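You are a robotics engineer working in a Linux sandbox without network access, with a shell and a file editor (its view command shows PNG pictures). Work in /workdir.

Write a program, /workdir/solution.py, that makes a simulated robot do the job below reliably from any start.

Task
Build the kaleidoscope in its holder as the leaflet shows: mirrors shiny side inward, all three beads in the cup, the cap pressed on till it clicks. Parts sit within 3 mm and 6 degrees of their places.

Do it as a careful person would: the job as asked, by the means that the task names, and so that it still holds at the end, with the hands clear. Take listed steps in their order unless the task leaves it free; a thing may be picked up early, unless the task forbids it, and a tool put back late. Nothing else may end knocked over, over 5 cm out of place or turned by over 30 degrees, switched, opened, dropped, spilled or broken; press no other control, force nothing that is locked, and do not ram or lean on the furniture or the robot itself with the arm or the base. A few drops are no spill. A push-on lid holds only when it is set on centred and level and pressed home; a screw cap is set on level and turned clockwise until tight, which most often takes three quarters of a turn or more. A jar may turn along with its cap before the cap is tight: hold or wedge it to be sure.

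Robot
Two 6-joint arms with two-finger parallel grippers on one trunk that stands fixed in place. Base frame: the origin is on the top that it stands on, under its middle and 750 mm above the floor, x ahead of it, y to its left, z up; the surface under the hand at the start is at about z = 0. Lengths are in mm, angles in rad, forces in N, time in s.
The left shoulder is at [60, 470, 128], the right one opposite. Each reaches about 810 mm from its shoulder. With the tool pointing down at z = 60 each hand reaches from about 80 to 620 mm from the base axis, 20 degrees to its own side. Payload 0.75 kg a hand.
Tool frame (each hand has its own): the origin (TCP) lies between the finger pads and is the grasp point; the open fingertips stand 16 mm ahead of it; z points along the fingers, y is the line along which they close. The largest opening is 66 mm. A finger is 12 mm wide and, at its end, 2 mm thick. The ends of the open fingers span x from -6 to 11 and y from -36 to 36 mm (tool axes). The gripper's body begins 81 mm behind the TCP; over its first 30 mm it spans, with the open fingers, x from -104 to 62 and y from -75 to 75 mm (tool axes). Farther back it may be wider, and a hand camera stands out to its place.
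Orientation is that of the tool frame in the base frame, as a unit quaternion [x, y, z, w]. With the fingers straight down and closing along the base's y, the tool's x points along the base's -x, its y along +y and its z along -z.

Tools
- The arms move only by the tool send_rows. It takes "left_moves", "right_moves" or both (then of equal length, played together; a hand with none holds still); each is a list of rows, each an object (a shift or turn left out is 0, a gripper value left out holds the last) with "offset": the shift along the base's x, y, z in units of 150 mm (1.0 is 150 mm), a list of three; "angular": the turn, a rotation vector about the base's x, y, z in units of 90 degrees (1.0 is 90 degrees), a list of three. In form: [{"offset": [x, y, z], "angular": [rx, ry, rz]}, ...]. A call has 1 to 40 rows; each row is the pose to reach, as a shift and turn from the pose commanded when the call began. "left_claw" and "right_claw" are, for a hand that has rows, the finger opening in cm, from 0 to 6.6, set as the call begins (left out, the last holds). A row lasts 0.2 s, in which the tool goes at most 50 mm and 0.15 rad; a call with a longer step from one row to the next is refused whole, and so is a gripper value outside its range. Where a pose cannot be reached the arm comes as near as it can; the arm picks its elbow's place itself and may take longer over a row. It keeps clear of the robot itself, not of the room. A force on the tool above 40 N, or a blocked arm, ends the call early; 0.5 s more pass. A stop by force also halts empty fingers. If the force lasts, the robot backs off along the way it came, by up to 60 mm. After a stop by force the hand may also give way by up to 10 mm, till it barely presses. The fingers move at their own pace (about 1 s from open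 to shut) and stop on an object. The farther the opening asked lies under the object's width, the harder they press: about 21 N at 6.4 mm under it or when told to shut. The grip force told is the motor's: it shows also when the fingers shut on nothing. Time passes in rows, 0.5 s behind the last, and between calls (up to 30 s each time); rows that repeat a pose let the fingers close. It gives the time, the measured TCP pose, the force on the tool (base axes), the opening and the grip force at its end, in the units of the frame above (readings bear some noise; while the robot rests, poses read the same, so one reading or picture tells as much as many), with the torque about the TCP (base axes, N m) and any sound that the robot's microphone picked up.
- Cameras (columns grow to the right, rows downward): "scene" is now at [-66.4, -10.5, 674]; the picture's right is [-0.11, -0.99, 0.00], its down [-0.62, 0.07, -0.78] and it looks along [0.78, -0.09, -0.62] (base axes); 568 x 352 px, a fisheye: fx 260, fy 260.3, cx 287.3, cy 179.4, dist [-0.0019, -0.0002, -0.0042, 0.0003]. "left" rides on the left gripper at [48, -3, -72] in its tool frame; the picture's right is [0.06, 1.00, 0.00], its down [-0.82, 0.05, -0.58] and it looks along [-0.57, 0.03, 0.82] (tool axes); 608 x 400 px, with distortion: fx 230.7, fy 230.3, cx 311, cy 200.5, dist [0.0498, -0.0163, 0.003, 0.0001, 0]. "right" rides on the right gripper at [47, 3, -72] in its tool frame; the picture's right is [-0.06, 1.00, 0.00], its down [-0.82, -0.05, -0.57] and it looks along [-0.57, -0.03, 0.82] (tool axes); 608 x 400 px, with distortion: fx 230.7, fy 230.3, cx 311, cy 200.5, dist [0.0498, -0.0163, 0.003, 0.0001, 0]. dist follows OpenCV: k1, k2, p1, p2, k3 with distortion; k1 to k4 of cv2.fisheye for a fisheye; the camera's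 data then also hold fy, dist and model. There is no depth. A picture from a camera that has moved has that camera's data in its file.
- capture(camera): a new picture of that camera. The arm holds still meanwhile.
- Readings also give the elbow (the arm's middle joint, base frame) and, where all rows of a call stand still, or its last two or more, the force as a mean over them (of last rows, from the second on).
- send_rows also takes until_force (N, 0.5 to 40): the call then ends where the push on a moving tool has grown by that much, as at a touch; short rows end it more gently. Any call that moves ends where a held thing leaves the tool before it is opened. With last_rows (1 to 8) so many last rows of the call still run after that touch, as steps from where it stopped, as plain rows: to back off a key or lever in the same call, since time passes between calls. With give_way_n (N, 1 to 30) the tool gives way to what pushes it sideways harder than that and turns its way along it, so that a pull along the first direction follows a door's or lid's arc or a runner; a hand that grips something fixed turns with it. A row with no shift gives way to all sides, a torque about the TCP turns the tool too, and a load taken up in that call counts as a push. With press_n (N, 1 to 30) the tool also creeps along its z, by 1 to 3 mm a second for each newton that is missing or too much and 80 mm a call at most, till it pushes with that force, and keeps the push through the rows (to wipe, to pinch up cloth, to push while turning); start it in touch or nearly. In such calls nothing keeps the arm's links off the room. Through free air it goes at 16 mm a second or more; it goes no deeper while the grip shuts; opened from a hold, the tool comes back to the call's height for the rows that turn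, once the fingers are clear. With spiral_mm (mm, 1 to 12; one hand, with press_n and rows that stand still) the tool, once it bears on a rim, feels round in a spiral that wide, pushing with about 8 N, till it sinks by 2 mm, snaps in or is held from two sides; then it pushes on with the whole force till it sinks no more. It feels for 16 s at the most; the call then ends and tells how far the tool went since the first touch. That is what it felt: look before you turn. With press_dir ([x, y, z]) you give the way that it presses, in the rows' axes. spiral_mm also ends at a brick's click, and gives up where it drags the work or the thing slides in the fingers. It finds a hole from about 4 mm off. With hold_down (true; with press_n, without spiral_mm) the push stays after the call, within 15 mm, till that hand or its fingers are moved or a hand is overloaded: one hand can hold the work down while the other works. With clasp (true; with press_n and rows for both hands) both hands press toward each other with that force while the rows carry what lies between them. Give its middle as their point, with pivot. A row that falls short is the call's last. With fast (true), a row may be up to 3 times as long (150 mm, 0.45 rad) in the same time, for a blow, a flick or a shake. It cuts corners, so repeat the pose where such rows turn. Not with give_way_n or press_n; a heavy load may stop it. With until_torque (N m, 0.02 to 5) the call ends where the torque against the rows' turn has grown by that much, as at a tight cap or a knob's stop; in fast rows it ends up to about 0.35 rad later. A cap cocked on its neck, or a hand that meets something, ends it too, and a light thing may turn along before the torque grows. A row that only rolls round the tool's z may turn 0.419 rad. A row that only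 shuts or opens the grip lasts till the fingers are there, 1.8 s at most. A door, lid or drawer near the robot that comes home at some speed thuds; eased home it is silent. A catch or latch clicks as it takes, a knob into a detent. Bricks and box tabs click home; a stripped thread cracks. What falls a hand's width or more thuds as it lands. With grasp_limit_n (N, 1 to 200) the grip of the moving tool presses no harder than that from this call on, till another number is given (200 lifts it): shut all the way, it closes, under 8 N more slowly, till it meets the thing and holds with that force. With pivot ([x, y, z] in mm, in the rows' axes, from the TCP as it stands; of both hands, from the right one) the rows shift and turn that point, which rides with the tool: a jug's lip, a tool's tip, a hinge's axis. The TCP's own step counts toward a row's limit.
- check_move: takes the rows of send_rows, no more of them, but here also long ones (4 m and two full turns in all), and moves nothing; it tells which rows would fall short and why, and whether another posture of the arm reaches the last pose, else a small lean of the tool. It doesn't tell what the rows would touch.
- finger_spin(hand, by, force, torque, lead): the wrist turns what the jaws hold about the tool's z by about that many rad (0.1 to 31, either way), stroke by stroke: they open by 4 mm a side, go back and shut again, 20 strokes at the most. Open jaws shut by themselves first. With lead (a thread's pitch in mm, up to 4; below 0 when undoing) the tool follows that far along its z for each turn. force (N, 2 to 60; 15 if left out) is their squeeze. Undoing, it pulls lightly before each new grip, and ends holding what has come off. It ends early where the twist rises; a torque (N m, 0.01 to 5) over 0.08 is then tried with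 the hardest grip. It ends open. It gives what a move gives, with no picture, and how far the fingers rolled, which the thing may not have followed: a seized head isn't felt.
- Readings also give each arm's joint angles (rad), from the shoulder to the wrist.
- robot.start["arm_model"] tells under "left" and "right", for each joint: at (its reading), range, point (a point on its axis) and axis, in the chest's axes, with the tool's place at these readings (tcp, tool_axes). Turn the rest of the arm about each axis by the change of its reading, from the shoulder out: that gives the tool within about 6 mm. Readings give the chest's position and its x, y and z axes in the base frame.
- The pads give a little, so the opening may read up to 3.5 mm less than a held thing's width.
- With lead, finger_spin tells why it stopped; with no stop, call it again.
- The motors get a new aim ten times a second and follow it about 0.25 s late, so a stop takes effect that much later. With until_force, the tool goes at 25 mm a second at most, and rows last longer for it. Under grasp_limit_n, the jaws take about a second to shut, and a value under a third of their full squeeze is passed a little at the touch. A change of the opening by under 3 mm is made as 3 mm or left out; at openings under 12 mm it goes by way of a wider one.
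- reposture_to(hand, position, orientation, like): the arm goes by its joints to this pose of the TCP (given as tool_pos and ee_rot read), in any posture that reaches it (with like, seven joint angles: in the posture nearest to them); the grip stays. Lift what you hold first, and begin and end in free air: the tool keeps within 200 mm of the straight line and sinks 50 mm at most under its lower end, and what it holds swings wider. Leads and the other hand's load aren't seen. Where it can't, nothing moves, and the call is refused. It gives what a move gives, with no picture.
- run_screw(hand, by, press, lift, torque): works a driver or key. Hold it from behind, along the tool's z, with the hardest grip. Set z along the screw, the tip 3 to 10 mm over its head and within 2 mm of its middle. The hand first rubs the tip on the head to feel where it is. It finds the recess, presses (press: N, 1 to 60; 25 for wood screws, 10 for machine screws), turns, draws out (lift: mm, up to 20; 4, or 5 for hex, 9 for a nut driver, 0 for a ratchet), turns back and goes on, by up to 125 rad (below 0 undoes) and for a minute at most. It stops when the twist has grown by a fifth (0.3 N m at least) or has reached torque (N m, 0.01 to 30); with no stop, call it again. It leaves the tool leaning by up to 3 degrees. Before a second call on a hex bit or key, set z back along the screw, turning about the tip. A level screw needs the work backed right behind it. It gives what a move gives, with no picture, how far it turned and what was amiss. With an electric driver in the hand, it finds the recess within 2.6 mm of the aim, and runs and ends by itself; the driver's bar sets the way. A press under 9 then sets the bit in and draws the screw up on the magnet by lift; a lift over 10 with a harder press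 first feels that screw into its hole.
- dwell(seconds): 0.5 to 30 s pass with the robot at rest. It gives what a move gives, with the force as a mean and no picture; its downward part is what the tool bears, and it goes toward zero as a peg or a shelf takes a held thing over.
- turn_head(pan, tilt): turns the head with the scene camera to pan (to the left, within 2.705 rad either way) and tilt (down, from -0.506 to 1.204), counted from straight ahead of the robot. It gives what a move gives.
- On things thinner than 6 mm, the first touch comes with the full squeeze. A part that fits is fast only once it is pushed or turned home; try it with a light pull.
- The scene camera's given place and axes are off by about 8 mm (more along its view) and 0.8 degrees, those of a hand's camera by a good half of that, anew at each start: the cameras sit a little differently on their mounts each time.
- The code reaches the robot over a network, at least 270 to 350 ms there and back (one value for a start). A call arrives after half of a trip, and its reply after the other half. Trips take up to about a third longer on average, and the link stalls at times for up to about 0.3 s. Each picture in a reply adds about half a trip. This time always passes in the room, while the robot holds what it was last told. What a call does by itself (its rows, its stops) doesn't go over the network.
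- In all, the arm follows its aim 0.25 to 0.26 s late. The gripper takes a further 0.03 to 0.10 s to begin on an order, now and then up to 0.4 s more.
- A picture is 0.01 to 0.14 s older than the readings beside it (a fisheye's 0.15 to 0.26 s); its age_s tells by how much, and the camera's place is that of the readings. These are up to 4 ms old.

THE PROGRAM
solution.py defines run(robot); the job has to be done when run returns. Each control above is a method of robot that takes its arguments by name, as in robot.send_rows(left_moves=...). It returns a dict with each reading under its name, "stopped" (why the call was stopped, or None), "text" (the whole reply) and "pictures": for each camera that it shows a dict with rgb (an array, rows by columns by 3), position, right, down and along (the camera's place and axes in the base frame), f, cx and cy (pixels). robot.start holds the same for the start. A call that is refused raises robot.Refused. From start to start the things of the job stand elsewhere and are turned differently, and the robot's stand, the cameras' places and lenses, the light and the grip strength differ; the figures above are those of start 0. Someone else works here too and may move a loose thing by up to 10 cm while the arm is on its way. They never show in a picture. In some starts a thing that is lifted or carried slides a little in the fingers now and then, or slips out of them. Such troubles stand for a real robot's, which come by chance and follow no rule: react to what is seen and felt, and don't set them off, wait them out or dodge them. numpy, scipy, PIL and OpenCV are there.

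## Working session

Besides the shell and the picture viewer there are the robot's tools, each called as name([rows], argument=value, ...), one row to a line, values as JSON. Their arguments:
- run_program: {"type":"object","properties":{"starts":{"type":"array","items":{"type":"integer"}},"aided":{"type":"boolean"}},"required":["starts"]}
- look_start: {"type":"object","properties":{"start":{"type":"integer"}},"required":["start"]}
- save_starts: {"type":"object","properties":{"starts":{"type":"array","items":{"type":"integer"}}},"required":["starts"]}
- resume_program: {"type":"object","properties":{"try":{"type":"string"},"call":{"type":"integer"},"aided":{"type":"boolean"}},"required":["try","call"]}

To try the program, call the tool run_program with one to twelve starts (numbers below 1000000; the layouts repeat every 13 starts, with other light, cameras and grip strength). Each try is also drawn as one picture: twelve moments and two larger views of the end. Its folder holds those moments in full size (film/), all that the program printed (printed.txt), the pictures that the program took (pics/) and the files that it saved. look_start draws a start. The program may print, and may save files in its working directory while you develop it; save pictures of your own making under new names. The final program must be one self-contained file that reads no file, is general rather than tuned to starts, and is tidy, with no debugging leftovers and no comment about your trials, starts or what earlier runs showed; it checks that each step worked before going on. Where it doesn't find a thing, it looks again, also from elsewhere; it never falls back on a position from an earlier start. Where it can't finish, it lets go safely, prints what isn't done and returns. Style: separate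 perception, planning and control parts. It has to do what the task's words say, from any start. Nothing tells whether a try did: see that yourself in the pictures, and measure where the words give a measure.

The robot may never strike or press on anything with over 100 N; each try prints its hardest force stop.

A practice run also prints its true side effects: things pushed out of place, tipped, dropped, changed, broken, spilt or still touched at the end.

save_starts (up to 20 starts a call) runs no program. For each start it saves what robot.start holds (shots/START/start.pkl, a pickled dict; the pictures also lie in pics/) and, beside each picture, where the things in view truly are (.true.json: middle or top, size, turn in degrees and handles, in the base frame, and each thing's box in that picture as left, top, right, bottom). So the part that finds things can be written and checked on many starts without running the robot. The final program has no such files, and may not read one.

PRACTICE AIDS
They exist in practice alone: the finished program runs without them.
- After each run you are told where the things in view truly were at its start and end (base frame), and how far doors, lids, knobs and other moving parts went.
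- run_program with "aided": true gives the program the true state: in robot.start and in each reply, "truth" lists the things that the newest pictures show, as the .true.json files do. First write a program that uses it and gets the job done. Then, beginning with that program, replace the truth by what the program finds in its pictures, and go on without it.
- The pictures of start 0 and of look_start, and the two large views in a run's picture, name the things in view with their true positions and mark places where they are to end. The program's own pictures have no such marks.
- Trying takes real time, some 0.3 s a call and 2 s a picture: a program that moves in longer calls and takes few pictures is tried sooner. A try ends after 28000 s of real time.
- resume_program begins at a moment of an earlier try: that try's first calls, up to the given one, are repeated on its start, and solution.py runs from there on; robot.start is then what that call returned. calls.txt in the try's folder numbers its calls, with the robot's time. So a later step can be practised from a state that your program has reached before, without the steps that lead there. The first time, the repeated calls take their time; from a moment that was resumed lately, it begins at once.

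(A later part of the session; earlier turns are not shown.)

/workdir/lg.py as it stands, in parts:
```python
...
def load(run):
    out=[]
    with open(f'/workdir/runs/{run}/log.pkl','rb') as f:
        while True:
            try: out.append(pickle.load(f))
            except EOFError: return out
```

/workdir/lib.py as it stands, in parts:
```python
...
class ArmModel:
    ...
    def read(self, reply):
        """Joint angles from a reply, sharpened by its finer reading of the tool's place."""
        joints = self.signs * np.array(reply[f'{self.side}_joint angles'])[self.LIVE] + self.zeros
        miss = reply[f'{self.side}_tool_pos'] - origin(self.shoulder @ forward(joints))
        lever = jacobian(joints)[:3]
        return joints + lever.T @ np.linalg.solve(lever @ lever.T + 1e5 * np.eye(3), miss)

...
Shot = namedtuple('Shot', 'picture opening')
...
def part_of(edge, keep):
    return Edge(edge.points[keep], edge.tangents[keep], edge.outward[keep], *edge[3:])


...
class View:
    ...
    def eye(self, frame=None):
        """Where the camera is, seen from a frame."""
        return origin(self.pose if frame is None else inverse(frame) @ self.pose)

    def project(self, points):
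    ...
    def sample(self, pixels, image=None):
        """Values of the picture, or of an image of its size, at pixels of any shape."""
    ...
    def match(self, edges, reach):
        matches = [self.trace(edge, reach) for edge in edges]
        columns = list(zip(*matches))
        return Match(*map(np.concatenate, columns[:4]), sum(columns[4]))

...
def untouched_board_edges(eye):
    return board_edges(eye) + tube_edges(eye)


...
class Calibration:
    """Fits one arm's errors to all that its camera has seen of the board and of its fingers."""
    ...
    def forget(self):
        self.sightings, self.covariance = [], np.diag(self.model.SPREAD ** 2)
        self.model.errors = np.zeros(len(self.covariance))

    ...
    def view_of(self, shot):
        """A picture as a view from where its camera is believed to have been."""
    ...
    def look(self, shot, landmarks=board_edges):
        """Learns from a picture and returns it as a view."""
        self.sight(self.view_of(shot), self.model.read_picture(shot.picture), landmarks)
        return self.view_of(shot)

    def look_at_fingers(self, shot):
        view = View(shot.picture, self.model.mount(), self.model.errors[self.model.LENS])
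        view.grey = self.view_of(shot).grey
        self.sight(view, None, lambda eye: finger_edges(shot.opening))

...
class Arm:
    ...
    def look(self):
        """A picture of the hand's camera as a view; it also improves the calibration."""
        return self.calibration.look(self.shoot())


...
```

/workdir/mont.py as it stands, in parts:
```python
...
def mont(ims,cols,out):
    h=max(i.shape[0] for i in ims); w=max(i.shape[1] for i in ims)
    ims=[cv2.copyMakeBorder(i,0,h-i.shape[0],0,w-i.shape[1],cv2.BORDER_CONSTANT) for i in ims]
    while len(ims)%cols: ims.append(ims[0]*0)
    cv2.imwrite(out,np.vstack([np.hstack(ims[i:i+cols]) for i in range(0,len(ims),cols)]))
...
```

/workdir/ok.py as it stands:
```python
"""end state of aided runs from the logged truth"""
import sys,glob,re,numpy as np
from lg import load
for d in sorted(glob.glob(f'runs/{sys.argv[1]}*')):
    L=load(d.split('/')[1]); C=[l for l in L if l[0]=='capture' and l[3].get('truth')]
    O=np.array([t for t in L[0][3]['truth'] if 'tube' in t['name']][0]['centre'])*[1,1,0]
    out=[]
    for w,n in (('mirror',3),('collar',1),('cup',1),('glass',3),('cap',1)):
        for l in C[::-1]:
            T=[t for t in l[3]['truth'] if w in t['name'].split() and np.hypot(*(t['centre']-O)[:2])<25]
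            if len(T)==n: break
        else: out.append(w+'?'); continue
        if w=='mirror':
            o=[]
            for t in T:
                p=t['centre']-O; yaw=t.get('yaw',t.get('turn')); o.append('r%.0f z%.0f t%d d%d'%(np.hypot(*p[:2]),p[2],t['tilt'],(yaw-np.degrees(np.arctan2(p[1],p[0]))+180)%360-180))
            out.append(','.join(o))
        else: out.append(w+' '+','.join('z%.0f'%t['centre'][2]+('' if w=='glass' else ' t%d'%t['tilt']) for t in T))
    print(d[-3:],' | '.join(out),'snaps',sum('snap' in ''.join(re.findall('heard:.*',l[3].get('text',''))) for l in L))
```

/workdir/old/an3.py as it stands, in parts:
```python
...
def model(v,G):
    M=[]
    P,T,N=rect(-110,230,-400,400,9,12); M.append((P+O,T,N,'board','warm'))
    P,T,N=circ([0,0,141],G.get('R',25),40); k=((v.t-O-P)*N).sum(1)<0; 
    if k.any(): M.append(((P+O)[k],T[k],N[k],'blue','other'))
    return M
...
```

```bash
cd /workdir && cat src/i_lookout.py; cat src/j_build.py | head -330
```

```text
# ======================================================================================
# Looking around
# ======================================================================================


class Lookout:
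    """Takes the cameras to where they are needed and keeps the scene up to date."""

    # For the left arm: a place on the board, distance, heading, dip and rolls of the hand.
    HIGH_VIEWS = (((60, 260), 330, -20, 70, (0,)), ((60, 110), 330, -50, 60, (0,)),
                  ((70, 90), 330, -40, 88, (160, -160)))
    LOW_VIEWS = (((-50, 170), 280, 180, 80, (160, -160)), ((-90, 300), 270, 0, 88, (0, 90, -90)),
                 ((60, 230), 240, -30, 45, (0,)))
    SEARCH_SPOTS = tuple(itertools.product((-90, 40, 170), (-340, -200, -70, 70, 200, 340)))
    HEAD_POSES = ((0.0, 0.9), (0.0, 0.7), (0.3, 0.9), (-0.3, 0.9))

    def __init__(self, robot, arms):
        self.robot, self.arms, self.scene = robot, arms, arms.scene
        self.last_seen, self.mirages = {}, []

    def survey(self):
        """Finds the board, calibrates both arms against it and finds all parts."""
        for arm in self.arms:
            arm.travel(np.array([arm.joints, self.arms.parked(arm)]))
            arm.fix_aim()
        views = [self.look_at_table()]
        for i, stand in enumerate(STANDS):
            self.scene.parts[MIRRORS[i]] = shift([*stand, BOARD_TOP + MIRROR_SIZE[2] / 2])
        for arm in self.arms:
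            views += self.calibrate(arm)
        for name, stand in zip(MIRRORS, STANDS):
            self.note(name, find_standing_mirror(views[1:], stand), SURE[name] - 0.1)
        for name in RADIUS:
            self.note(name, find_round_part(views, name), SURE[name] - 0.1)
        self.follow_tube(views[1:])
        self.last_seen = {name: origin(pose) for name, pose in self.scene.parts.items()}

    def look_at_table(self):
        for pan, tilt in self.HEAD_POSES:
            self.robot.turn_head(pan=pan, tilt=tilt)
            try:
                board, view = find_board(self.robot.capture(camera='scene')['pictures']['scene'])
                self.scene.leaflet = find_leaflet(view)
            except Trouble as trouble:
                print(f'Looking again: {trouble}.')
                continue
            for model in self.arms.models:
                model.base = inverse(board) @ model.shoulder
            return view
        raise Trouble('the board with its leaflet was not found')

    def calibrate(self, arm):
        way, shots = SIDES[arm.side], [arm.shoot()]
        for places in (self.HIGH_VIEWS, self.LOW_VIEWS):
            for (x, y), distance, heading, dip, rolls in places:
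                self.arms.go_to_see(arm, np.array([x, way * y, BOARD_TOP]), [distance],
                                    toward(way * heading, dip), rolls=rolls)
                shots.append(arm.shoot())
            views = arm.calibration.survey(shots)
        self.arms.park(arm)
        return views

    def note(self, name, fit, enough):
        """Enters a loose part where it fits well enough, or else strikes it off."""
        HOOK.check('note', name, fit)  #D
        if fit.share >= enough:
            self.scene.parts[name] = fit.pose
        else:
            self.scene.parts.pop(name, None)
        return name in self.scene.parts

    def places_of_others(self, name):
        return [origin(pose) for other, pose in self.scene.parts.items() if other != name]

    def locate(self, name):
        """Looks from above for a part whose place is not known, first where it was last seen."""
        last_seen = self.last_seen.get(name, 0 * X)[:2]
        spots = sorted(self.SEARCH_SPOTS, key=lambda spot: np.hypot(*(spot - last_seen)))
        for centre in [last_seen, *spots]:
            if name in self.scene.parts:
                return
            HOOK.note('search ' + name)  #D
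            arm = self.arms.by_side['left' if centre[1] > 0 else 'right']
            self.arms.park(self.arms.other(arm))
            arm.set_opening(FULL_OPENING)
            self.arms.go_to_see(arm, np.append(centre, BOARD_TOP), [230, 280, 330], at_dip(85))
            if name in MIRRORS:
                fit = find_standing_mirror([arm.look()], STANDS[MIRRORS.index(name)])
            else:
                shunned = self.mirages + self.places_of_others(name)
                fit = find_round_part([arm.look()], name, near(centre, 190, shunned))
            self.note(name, fit, SURE[name])
        if name not in self.scene.parts:
            self.mirages.clear()
            raise Trouble(f'the {name} is nowhere to be seen')

    def confirm(self, view, name):
        """Makes sure from close by that a part is still there, and sharpens its pose."""
        pose = self.scene.parts[name]
        if name in MIRRORS:
            spread = doubt(1.0, 0.5, 0.5, 0.5)
        else:
            spread = doubt(3.0, 0.4 if name in BEADS else 1.0, 0.3 + tilt_of(pose) / 8)
        fit = fit_pose([view], outline_of(name), pose, spread, 12)
        HOOK.check('confirm', name, fit)  #D
        if fit.share >= (0.3 if name == 'cup' else 0.45):
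            self.scene.parts[name], self.last_seen[name] = fit.pose, origin(fit.pose)
        elif name not in MIRRORS:
            nearby = near(origin(pose), 130, self.places_of_others(name))
            fit = find_round_part([view], name, nearby)
            if not self.note(name, fit, SURE[name]):
                self.mirages.append(origin(pose))
            raise Trouble(f'the {name} is no longer where it was')

    def watch_neighbours(self, view, name):
        """Makes sure that no other part has been put down close to one that is to be taken."""
        for other, pose in list(self.scene.parts.items()):
            apart = np.linalg.norm(origin(pose) - origin(self.scene.parts[name]))
            if other == name or other in MIRRORS or apart > 260:
                continue
            if fit_pose([view], outline_of(other), pose, doubt(2, 1, 1), 4).share > 0.3:
                continue
            fit = find_round_part([view], other, near(origin(pose), 130, [origin(pose)]))
            if fit.share > SURE[other] + 0.1:
                self.note(other, fit, 0)
                raise Trouble(f'the {other} has been moved')

    def follow_load(self, arm, view, from_aside=False):
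        """Measures how a held part sits in the fingers, where it may slide; says if it was seen."""
        name, believed = arm.load.name, arm.tool @ arm.load.pose
        if from_aside:
            spread, enough = doubt(1.0, 1.5, 0.7), 0.8
        else:
            spread, enough = doubt(1.5, 1.5, 0.7 if name in MIRRORS else 2.0), 0.6
        enough = 0.0 if name in BEADS else 0.5 if name == 'cup' else enough
        slid = [raised(believed, -depth) for depth in (5, 10, 15, 20)]
        fit = track([view], outline_of(name), believed, spread, enough, slid)
        HOOK.check('held', name, fit, believed)  #D
        if fit.share > 0.35:
            arm.load = Load(name, inverse(arm.tool) @ fit.pose)
        return fit.share > 0.35

    def follow_tube(self, views, load=None):
        """Measures how the tube stands in its holder."""
        scene = self.scene
        covers = [(name, scene.tube @ scene.built[name]) for name in ('collar', 'cap')
                  if name in scene.built]
        for view, (name, pose) in itertools.product(views, covers + ([load] if load else [])):
            hide_part(view, name, pose)
        outline = tube_and_cup_edges if 'cup' in scene.built else tube_edges
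        views = [view for view in views if view.match(outline(view.eye()), 1).expected > 15]
        if views:
            fit = track(views, outline, scene.tube, doubt(0.7, 0.3, 0.8), 0.5)
            HOOK.check('tube', 'tube', fit, scene.tube)  #D
            if fit.share > 0.4:
                scene.tube = fit.pose

    def views_of_top(self, dip):
        """Views of what has been built: from the nearer hand, then from the other one."""
        for arm in sorted(self.arms, key=lambda arm: np.hypot(*origin(arm.tool)[:2])):
            HOOK.note('inspect')  #D
            self.arms.withdraw(arm)
            self.arms.park(self.arms.other(arm))
            self.arms.go_to_see(arm, self.scene.top() * Z, [125, 150, 180], at_dip(dip))
            yield arm.look()

    def find_on_tube(self, view, name, seat):
        """Fits a part near its seat, and the tube with it."""
        scene = self.scene
        if name in MIRRORS:
            self.follow_tube([view])
            spread = np.array([0.5, 0.3, 1.5, 0.001, 0.001, 0.04])
            fit = track([view], seated_mirror_outline, scene.tube @ seat, spread)
        else:
            fit = track([view], outline_of(name), scene.tube @ seat, doubt(1.5, 1.5, 2), 0.55)
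            scene.built[name] = inverse(scene.tube) @ fit.pose
            self.follow_tube([view])
        HOOK.check('seat', name, fit, scene.tube @ seat)  #D
        scene.built[name] = inverse(scene.tube) @ fit.pose
        return fit
# ======================================================================================
# The job
# ======================================================================================


class Builder:
    """Puts the parts on in the leaflet's order, checks each one and tries again after trouble."""

    STEPS = ('survey', *MIRRORS, 'collar', 'cup', *BEADS, 'cap', 'click')
    ATTEMPTS = 12

    def __init__(self, robot):
        self.scene = Scene()
        self.arms = Arms(robot, self.scene)
        self.lookout = Lookout(robot, self.arms)
        self.undone, self.slots, self.taken_from, self.failed_picks = list(self.STEPS), {}, {}, []
        self.blocks, self.clicks_before = Counter(), 0

    def cap_has_clicked(self):
        """Whether there was a click since the cap was lowered; setting it on may be enough."""
        return 'cap' in self.scene.built and self.arms.clicks() > self.clicks_before

    def build(self):
        failures, troubled = Counter(), False
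        while self.undone and max(failures.values(), default=0) < self.ATTEMPTS:
            step = self.undone[0]
            try:
                if troubled:
                    self.recover()
                troubled = False
                self.undone.remove(self.carry_out(step))
            except Trouble as trouble:
                print(f'Trouble: {trouble}.')
                failures[step] += 1
                troubled = True

    def carry_out(self, step):
        """Does a step, or that of the mirrors which suits best; returns the one it did."""
        if step == 'survey':
            self.lookout.survey()
        elif step == 'click':
            self.press_cap()
        else:
            step = self.next_mirror() if step in MIRRORS else step
            HOOK.note('mount ' + step)  #D
            if step not in self.scene.built:
                self.put(self.arms.holder(step) or self.take(step))
            self.check(step)
        return step

    def next_mirror(self):
        """The mirror that is under way, or else the best to go on with; it is given its slot."""
        names = [name for name in MIRRORS if name in self.undone]
        begun = [name for name in names if name in self.scene.built or self.arms.holder(name)]
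        if begun:
            return begun[0]
        taken = [self.slots[name] for name in MIRRORS if name not in names]
        for name in names:
            self.lookout.locate(name)
        name, facing = plan_mirrors(self.arms.models, self.scene, names,
                                    [facing for facing in SLOT_FACINGS if facing not in taken])
        self.slots[name] = facing
        return name

    def recover(self):
        """Finds out what the hands still hold and takes them into free air."""
        for arm in self.arms:
            if arm.load:
                arm.set_opening(0)
                if not grips(arm.opening, arm.load.name):
                    self.lose(arm)
            if self.scene.leaflet is not None:
                self.arms.withdraw(arm)

    def lose(self, arm):
        """Notes that a part has left the fingers; over the tube it may have fallen into place."""
        name, spot = arm.load.name, origin(arm.tool @ arm.load.pose)
        arm.load, self.lookout.last_seen[name] = None, spot
        if np.hypot(*spot[:2]) < TUBE_RADIUS:
            self.scene.built[name] = seat_of(name, self.slots.get(name))

    def take(self, name):
        """Takes a part with the hand that suits best, and returns that arm."""
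        scene, models = self.scene, self.arms.models
        self.lookout.locate(name)
        if name in MIRRORS:
            pick = plan_mirror_pick(models, scene, name, self.slots[name])
            pick = best_of([pick], f'take the {name}')
        else:
            pick = plan_round_pick(models, scene, name, self.failed_picks)
        arm, grip = self.arms.by_side[pick.side], inverse(scene.parts[name]) @ pick.tool
        HOOK.note('take %s %s score %.1f az %.0f lean %.0f' % (name, pick.side, pick.score, np.degrees(np.arctan2(pick.tool[1, 2], pick.tool[0, 2])), 180 - tilt_of(pick.tool)))  #D
        arm.set_opening(pick.opening)
        self.arms.go_alone(arm, ready_pose(name, pick.tool))
        view = arm.look()
        self.lookout.confirm(view, name)
        self.lookout.watch_neighbours(view, name)
        halfway = ready_pose(name, scene.parts[name] @ grip, 0.45)
        arm.glide(halfway)
        arm.settle(halfway, PAD, 1.0, 3)
        self.lookout.confirm(arm.look(), name)
        tool = scene.parts[name] @ grip
        if arm.glide(tool, 8) < 5:
            arm.settle(tool, PAD, 1.0, 3, 1.0)
            arm.set_opening(0)
        if DEBUG: print('    width', arm.opening)  #D
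        if not grips(arm.opening, name):
            self.failed_picks.append(pick)
            arm.set_opening(pick.opening)
            arm.glide(ready_pose(name, tool))
            raise Trouble(f'the fingers missed the {name}')
        pose = self.taken_from[name] = scene.parts.pop(name)
        held = inverse(arm.tool) @ pose
        held[1, 3] = 0.0
        arm.load = Load(name, held)
        arm.glide(raised(arm.tool, lift_for(scene, name, pose)))
        self.check_load(arm)
        return arm

    def check_load(self, arm):
        """Makes sure that a part is still in the fingers and measures how it sits there."""
        name, view = arm.load.name, arm.look()
        seen = self.lookout.follow_load(arm, view)
        if not grips(arm.opening, name) or not seen and arm.opening < 5:
            self.lose(arm)
            raise Trouble(f'the {name} has slipped out of the fingers')
        return view

    def put(self, arm):
        """Lowers a held part onto its seat and lets it go."""
        name, scene = arm.load.name, self.scene
        score, way = plan_placement(arm.model, scene, name, arm.load.pose, self.slots.get(name))
        if score == -np.inf:
            self.put_back(arm)
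            raise Trouble(f'the {name} cannot be put on as it is held')
        way = sidestep(name, self.blocks[name]) @ way
        way = HOOK.nudge(name, way)  #D
        HOOK.note('hover %s score %.1f' % (name, score))  #D
        above = tools_for(name, scene.tube @ way, arm.load.pose)[0]
        self.arms.go_alone(arm, above)
        arm.settle(above, foot_of(arm.load), 2.0, 2, 3.0)
        self.measure_over_tube(arm)
        above, halfway, seated = tools_for(name, scene.tube @ way, arm.load.pose)
        if arm.settle(above, foot_of(arm.load), 2.0 if name in BEADS else 0.8, 8, 3.0) > 3.5:
            self.note_block(arm)
            raise Trouble(f'the {name} could not be lined up with the tube')
        self.clicks_before = self.arms.clicks()
        HOOK.note('down ' + name)  #D
        short = arm.glide(seated, 10, halfway) if arm.glide(halfway, 6, above) < 4 else np.inf
        if DEBUG: print('    down', round(short, 1), np.round(arm.miss(seated, foot_of(arm.load)) * [1, 1, 1, 57, 57, 57], 1), arm.force)  #D
        if short > (15 if name in MIRRORS else 4) and self.arms.clicks() == self.clicks_before:
            arm.glide(above)
            self.note_block(arm)
            raise Trouble(f'the {name} did not go on freely')
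        scene.built[name] = way[2]
        self.let_go(arm)

    def note_block(self, arm):
        """Counts a failed way in; after a few of them a round part is set down for a new grip."""
        name = arm.load.name
        self.blocks[name] += 1
        if self.blocks[name] % TRIES_PER_GRIP == 0 and name not in MIRRORS:
            self.put_back(arm)

    def let_go(self, arm):
        name, arm.load = arm.load.name, None
        arm.set_opening(arm.opening + (6 if name in BEADS else 10))
        arm.glide(backed_off(arm.tool, 70 if name == 'collar' else 50), 20)

    def put_back(self, arm):
        """Sets a held part down where it was taken from."""
        name, held = arm.load
        pose = self.taken_from[name]
        tool = pose @ inverse(held)
        self.arms.go_alone(arm, raised(tool, lift_for(self.scene, name, pose)))
        arm.glide(raised(tool, 20))
        arm.settle(raised(tool, 20), foot_of(arm.load), 0.8, 8, 3.0)
        arm.glide(tool, 6)
        self.scene.parts[name] = pose
        self.let_go(arm)

    def measure_over_tube(self, arm):
        """Measures a held part and the tube below it, with the other hand's camera where needed."""
        name = arm.load.name
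        view = self.check_load(arm)
        self.lookout.follow_tube([view], Load(name, arm.tool @ arm.load.pose))
        if name in MIRRORS or name in ('cup', 'cap'):
            HOOK.note('watch ' + name)  #D
            watcher = self.arms.other(arm)
            watcher.set_opening(FULL_OPENING)
            liking = onto_face(self.slots[name]) if name in MIRRORS else at_dip(27)
            self.arms.go_to_see(watcher, 172 * Z, [160, 200], liking)
            view = watcher.look()
            self.lookout.follow_load(arm, view, from_aside=True)
            self.lookout.follow_tube([view], Load(name, arm.tool @ arm.load.pose))

    def check(self, name):
        """Makes sure that a part sits where it belongs; one that does not has to be taken anew."""
        if name in BEADS:
            return self.check_beads(name)
        scene, seat = self.scene, seat_of(name, self.slots.get(name))
        for view in self.lookout.views_of_top(68 if name in MIRRORS else 40):
            fit = self.lookout.find_on_tube(view, name, seat)
            off = to_twist(inverse(scene.tube @ seat) @ fit.pose)
            in_place = np.linalg.norm(off[:3]) < 3 and np.linalg.norm(off[3:]) < np.radians(6)
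            if fit.share > 0.4 and in_place or self.cap_has_clicked():
                return None
        del scene.built[name]
        if fit.share > 0.4 and name not in MIRRORS:
            scene.parts[name] = fit.pose
            raise Trouble(f'the {name} sits askew')
        raise Trouble(f'the {name} is not in its place')

    def check_beads(self, newest):
        """Makes sure that all beads that were put into the cup are there."""
        scene = self.scene
        missing = [name for name in BEADS if name in scene.built]
        for view in self.lookout.views_of_top(82):
            missing = [name for name in missing
                       if find_bead_in_cup(view, name, scene.tube @ scene.built['cup']).share < 0.4]
            if not missing:
                return
        for name in missing:
            del scene.built[name]
            self.lookout.last_seen[name] = 0 * X
        self.undone = [step for step in self.STEPS if step in (*self.undone, *missing, newest)]
        raise Trouble(f'the {missing[0]} is not in the cup')

    def press_cap(self):
        """Presses on the middle of the cap with the shut fingers until it clicks."""
        HOOK.note('press')  #D
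        scene = self.scene
        top = place(scene.tube @ scene.built['cap'], HEIGHT['cap'] / 2 * Z[None])[0]
        pick = plan_press(self.arms.models, scene, top)
        arm = self.arms.by_side[pick.side]
        self.arms.withdraw(arm)
        arm.set_opening(0)
        self.arms.go_alone(arm, raised(pick.tool, 25))
        for height in (15, 4):
            arm.glide(raised(pick.tool, height))
            arm.settle(raised(pick.tool, height), FINGER_CORNER, 1.0, 3)
        arm.step_to(raised(pick.tool, -1))
        arm.bear_down(FINGER_CORNER, 28)
        arm.glide(raised(pick.tool, 25))
        if not self.cap_has_clicked():
            self.undone.insert(0, 'cap')
            raise Trouble('the cap has not clicked')
        if DEBUG: self.lookout.find_on_tube(next(self.lookout.views_of_top(40)), 'cap', seat_of('cap'))  #D

    def finish(self):
        """Sets down what is still held and takes the hands away."""
        for arm in self.arms:
            try:
                self.recover()
                if arm.load:
                    self.put_back(arm)
                if self.scene.leaflet is not None:
                    self.arms.park(arm)
            except Trouble as trouble:
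                print(f'Trouble: {trouble}.')


def run(robot):
    builder = Builder(robot)
    builder.build()
    builder.finish()
    if builder.undone:
        print(f'Not done: {", ".join(builder.undone)}.')
    else:
        print('The kaleidoscope is built and its cap has clicked.')
```

```bash
cd /workdir && cat vw.py lg.py mont.py dev4.py && python3 - <<'E'
from lg import load
L=load('035_start1100')
print([t['name'] for t in L[0][3]['truth']])
L=load('035_start112385')
print([(i,l[2]['camera']) for i,l in enumerate(L) if l[0]=='capture'][:40])
E
```

```text
import pickle,numpy as np,cv2
from lib import *
import lib
from lg import load
from mont import mont
np.set_printoptions(precision=1,suppress=True,linewidth=200)
_c={}
def at(run,n):
    """view n with the calibration learnt from it; state logged before it"""
    if run not in _c: _c[run]=[l for l in load(run) if l[0]=='capture']
    C=_c[run]; i=[k for k,l in enumerate(C) if l[1]==n][0]; l=C[i]; nx=C[min(i+1,len(C)-1)]
    M={m.side:m for m in pickle.loads(nx[5]['models'])}; cam=l[2]['camera']
    c=Calibration.__new__(Calibration); c.model=M[cam]
    v=c.view_of(Shot(l[3]['pictures'][cam],l[5]['opening'][cam]))
    loads={s:(x[0],M[s].tool(l[5]['joints'][s])@x[1]) for s,x in l[5]['load'].items() if x}
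    truth=[dict(t,centre=np.array(t['centre'])-l[5]['O']) for t in (l[3].get('truth') or [])] if l[5]['O'] is not None else []
    return v,loads,pickle.loads(l[5]['scene']),truth
def drawn(v,name,pose,size=200,k=3,txt=''):
    px0=v.project(origin(pose)[None])[0]
    im=cv2.getRectSubPix(v.rgb,(size,size),tuple(px0)).clip(0,255).astype(np.uint8)[...,::-1]; im=cv2.resize(im,None,fx=k,fy=k,interpolation=cv2.INTER_CUBIC)
    for e in outline_of(name)(v.eye(pose)):
        for p in (v.project(place(pose,e.points))-px0+size/2)*k: cv2.circle(im,(int(p[0]),int(p[1])),1,(255,0,255),-1)
    cv2.putText(im,txt,(5,15),0,0.5,(0,255,255),1); return im
import pickle
def load(run):
    out=[]
    with open(f'/workdir/runs/{run}/log.pkl','rb') as f:
        while True:
            try: out.append(pickle.load(f))
            except EOFError: return out
import cv2,numpy as np,glob,sys
def mont(ims,cols,out):
    h=max(i.shape[0] for i in ims); w=max(i.shape[1] for i in ims)
    ims=[cv2.copyMakeBorder(i,0,h-i.shape[0],0,w-i.shape[1],cv2.BORDER_CONSTANT) for i in ims]
    while len(ims)%cols: ims.append(ims[0]*0)
    cv2.imwrite(out,np.vstack([np.hstack(ims[i:i+cols]) for i in range(0,len(ims),cols)]))
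if __name__=='__main__':
    fs=[f for f in sorted(glob.glob(sys.argv[1]+'/pics/*.png')) if '/000_' not in f]
    a=int(sys.argv[2]) if len(sys.argv)>2 else 0; b=int(sys.argv[3]) if len(sys.argv)>3 else a+12
    ims=[]
    for f in fs[a:b]:
        im=cv2.imread(f); cv2.putText(im,f.split('/')[-1],(5,15),0,0.5,(0,255,255),1); ims.append(im)
    print(len(fs)); mont(ims,3,'/workdir/v/a.png')
def run(robot):
    import traceback
    out=sys.stdout; sys.stdout=open('dev.txt','w',buffering=1)
    tap,b=start(robot)
    try:
        b.build(); b.finish(); print('GIVING UP' if b.undone else 'BUILT',tap.clock,b.undone)
    except Exception: print('CRASH',traceback.format_exc())
    sys.stdout.close(); sys.stdout=out
    L=[l.strip()[:110] for l in open('dev.txt') if re.match('Trouble|STOP|BUILT|GIVING|CRASH|Looking',l)]
    print('\n'.join(L[-12:]))
['mirror strip', 'mirror strip', 'mirror strip', 'bead cup', 'glass bead', 'end cap']
[(6, 'scene'), (7, 'left'), (9, 'left'), (11, 'left'), (13, 'left'), (15, 'left'), (17, 'left'), (19, 'left'), (25, 'scene'), (26, 'left'), (28, 'left'), (30, 'left'), (33, 'left'), (35, 'left'), (37, 'left'), (39, 'left'), (45, 'scene'), (46, 'left'), (48, 'left'), (50, 'left'), (53, 'left'), (55, 'left'), (57, 'left'), (59, 'left'), (61, 'right'), (63, 'right'), (65, 'right'), (67, 'right'), (69, 'right'), (71, 'right'), (73, 'right'), (78, 'right'), (81, 'right'), (89, 'right'), (91, 'right'), (95, 'left'), (123, 'right'), (127, 'right'), (131, 'right'), (140, 'right')]
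```

```bash
cd /workdir && python3 - <<'E'
import re
s=open('ok.py').read()
s=s.replace("O=np.array([t for t in L[0][3]['truth'] if 'tube' in t['name']][0]['centre'])*[1,1,0]","O=np.array([t for l in L for t in (l[3].get('truth') or []) if 'tube' in t['name']][0]['centre'])*[1,1,0]")
open('ok.py','w').write(s)
E
python3 ok.py 035 | tail -4
python3 - <<'E'
from vw import *
L=load('035_start112385')
ims=[L[i][3]['pictures']['left']['rgb'][...,::-1].copy() for i in (7,9,11,13,15,17,19)]+[L[i][3]['pictures']['right']['rgb'][...,::-1].copy() for i in (63,65)]
mont(ims,3,'v/a.png')
E
```

```text
100 r13 z73 t0 d-88,r12 z73 t0 d-89,r12 z73 t0 d-94 | collar z86 t0 | cup z152 t0 | glass z150,z151,z150 | cap z152 t0 snaps 1
116 r12 z73 t0 d-89,r13 z73 t0 d-91,r12 z73 t0 d-90 | collar z86 t1 | cup z152 t0 | glass z151,z151,z151 | cap z152 t0 snaps 1
119 r12 z73 t0 d-89,r12 z73 t0 d-88,r11 z73 t0 d-89 | collar z86 t0 | cup z152 t0 | glass z151,z151,z151 | cap z152 t0 snaps 1
385 r13 z73 t0 d-88,r12 z73 t0 d-85,r12 z73 t0 d-90 | collar z86 t0 | cup z152 t0 | glass z151,z150,z151 | cap z152 t0 snaps 1
```

View /workdir/v/a.png

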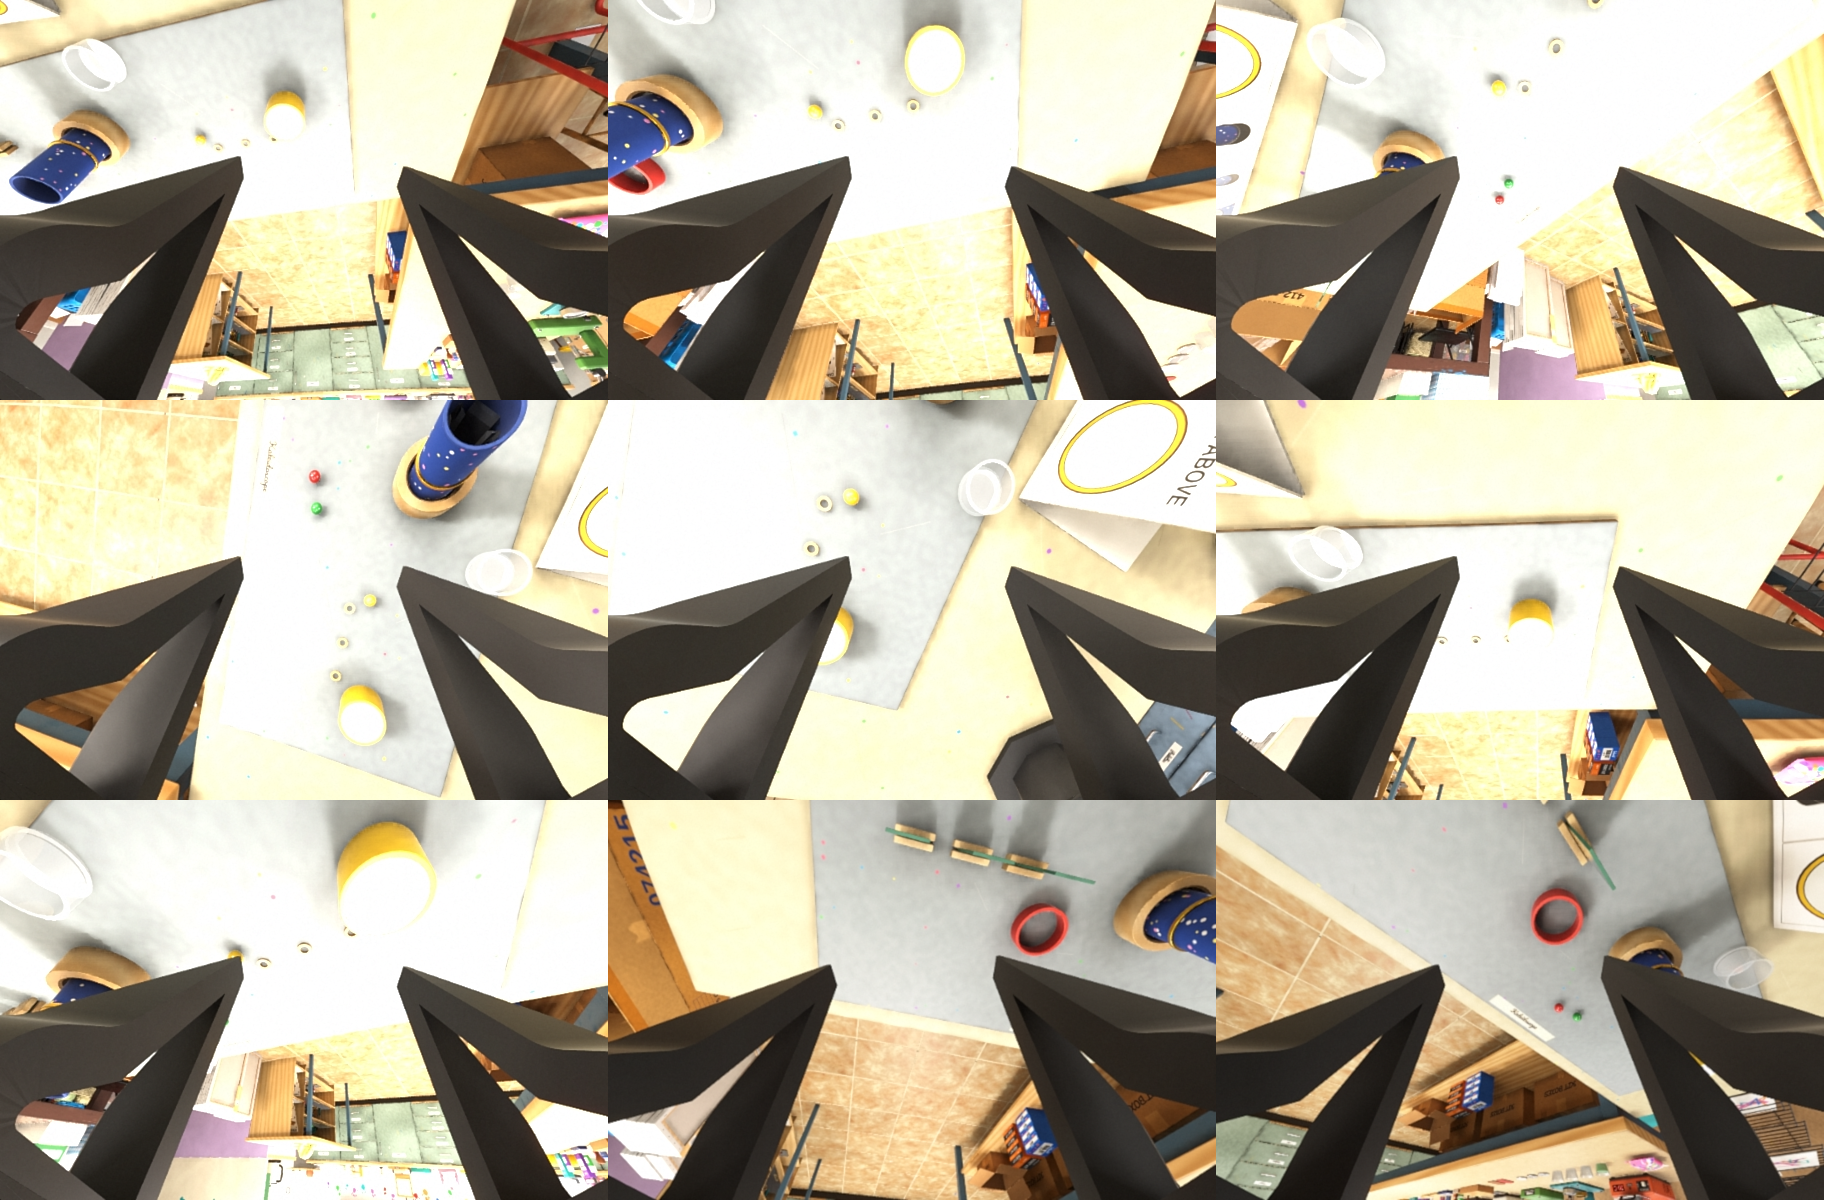

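```bash
cd /workdir && cat > t23.py <<'E'
from vw import *
import glob,sys
lib.DEBUG=0
def share2(v,thr):
    edges=untouched_board_edges(v.eye())
    edges=[part_of(e,v.sample(v.project(e.points)).min(-1)<thr) if len(e.points) else e for e in edges]
    m=v.match(edges,2); return (np.abs(m.misses)<1).sum(),m.expected
for run in sys.argv[1:]:
    A=load(run)
    L=[l for l in A if l[0]=='capture' and l[2]['camera']!='scene']
    S=[l for l in L if l[4] is None]; first=[l for l in L if l[4]][0]
    M={m.side:m for m in pickle.loads(first[5]['models'])}
    for side in ('left','right'):
        shots=[Shot(l[3]['pictures'][side],l[5]['opening'][side]) for l in S if l[2]['camera']==side][-7:]
        c=Calibration(M[side])
        for n in (4,7):
          sh=shots[:n]
          for f in range(4):
            c.forget()
            for shot in sh[f:]+sh[:f]+sh[f:f+1]:
                c.look_at_fingers(shot); c.look(shot,untouched_board_edges)
            views=[c.view_of(s) for s in sh]
            out=[]
            for thr in (256,248,240,230):
                r=np.array([share2(v,thr) for v in views]); out.append('%.2f'%np.mean(r[:,0]/(r[:,1]+1)))
            print(run,side,n,f,*out,'err %.1f'%np.abs(c.model.errors/c.model.SPREAD).max(),flush=True)
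E
time python3 t23.py 035_start112385
```

```text
035_start112385 left 4 0 0.53 0.72 0.73 0.75 err 2.9
035_start112385 left 4 1 0.53 0.71 0.73 0.75 err 3.0
035_start112385 left 4 2 0.27 0.37 0.38 0.39 err 5.1
035_start112385 left 4 3 0.33 0.47 0.47 0.49 err 3.2
035_start112385 left 7 0 0.52 0.75 0.77 0.78 err 3.0
035_start112385 left 7 1 0.46 0.64 0.65 0.65 err 2.9
035_start112385 left 7 2 0.22 0.30 0.31 0.31 err 4.2
035_start112385 left 7 3 0.27 0.38 0.39 0.37 err 2.7
035_start112385 right 4 0 0.34 0.34 0.34 0.34 err 5.8
035_start112385 right 4 1 0.76 0.76 0.76 0.76 err 3.7
035_start112385 right 4 2 0.77 0.77 0.77 0.77 err 3.9
035_start112385 right 4 3 0.75 0.75 0.75 0.75 err 3.7
035_start112385 right 7 0 0.38 0.38 0.38 0.38 err 4.8
035_start112385 right 7 1 0.74 0.74 0.74 0.75 err 3.6
035_start112385 right 7 2 0.75 0.75 0.75 0.76 err 3.7
035_start112385 right 7 3 0.75 0.75 0.75 0.76 err 3.7
real	0m39.013s
user	0m38.834s
sys	0m0.118s
```

```bash
cd /workdir && grep -n "Trouble\|take \|hover\|mount" runs/035_start1008/dev.txt | tail -30; for d in runs/035_*; do echo $d $(grep survey $d/dev.txt | awk '{print $2 $3 ":" $5}' | head -14); done
```

```text
15:[36 93s] mount third mirror
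16:[36 93s] take third mirror right score 7.0 az 89 lean 35
23:[51 123s] hover third mirror score 3.4
35:[86 184s] mount first mirror
36:[86 184s] take first mirror right score 6.7 az -1 lean 36
43:[101 207s] hover first mirror score 3.4
55:[133 268s] mount second mirror
56:[133 268s] take second mirror right score 7.0 az -89 lean 38
63:[149 293s] hover second mirror score 3.4
75:[180 351s] mount collar
76:[180 351s] take collar right score 6.5 az 17 lean 20
83:[200 381s] hover collar score 3.4
92:[223 418s] mount cup
93:[223 418s] take cup left score 6.2 az -80 lean 44
100:[243 451s] hover cup score 3.4
112:[265 493s] mount red bead
113:[265 493s] take red bead right score 6.7 az 32 lean 32
120:[289 532s] hover red bead score 3.4
129:[302 556s] mount yellow bead
130:[302 556s] take yellow bead left score 6.0 az -64 lean 44
137:[324 594s] hover yellow bead score 3.4
147:[337 620s] mount green bead
148:[337 620s] take green bead left score 6.1 az -8 lean 44
155:[357 654s] hover green bead score 3.3
166:[373 686s] mount cap
167:[373 686s] take cap left score 6.1 az -64 lean 48
175:Trouble: the cap cannot be put on as it is held.
176:[406 741s] mount cap
177:[406 741s] take cap left score 6.1 az -64 lean 48
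184:[424 766s] hover cap score 3.4
runs/035_start1000 left0:0.78 left0:0.75 right0:0.83 right0:0.77
runs/035_start1008 left0:0.91 left0:0.87 right0:0.85 right0:0.78
runs/035_start1015 left0:0.88 left0:0.83 right0:0.88 right0:0.77
runs/035_start1030 left0:0.81 left0:0.75 right0:0.78 right0:0.69 right1:0.73
runs/035_start1040 left0:0.83 left0:0.77 right0:0.82 right0:0.77
runs/035_start1048 left0:0.87 left0:0.81 right0:0.82 right0:0.80
runs/035_start1099 left0:0.83 left0:0.70 left1:0.77 right0:0.84 right0:0.77
runs/035_start1100 left0:0.86 left0:0.80 right0:0.81 right0:0.74
runs/035_start1116 left0:0.86 left0:0.82 right0:0.70 right0:0.67 right1:0.65 right2:0.67 right3:0.65 right4:0.66 right5:0.64 right6:0.65
runs/035_start1119 left0:0.76 left0:0.72 right0:0.87 right0:0.81
runs/035_start112385 left0:0.52 left1:0.24 left2:0.28 left3:0.12 left0:0.46 left1:0.23 left2:0.28 left3:0.13 left4:0.48 left5:0.24 left6:0.26 left0:0.54 left1:0.53 left2:0.29
```

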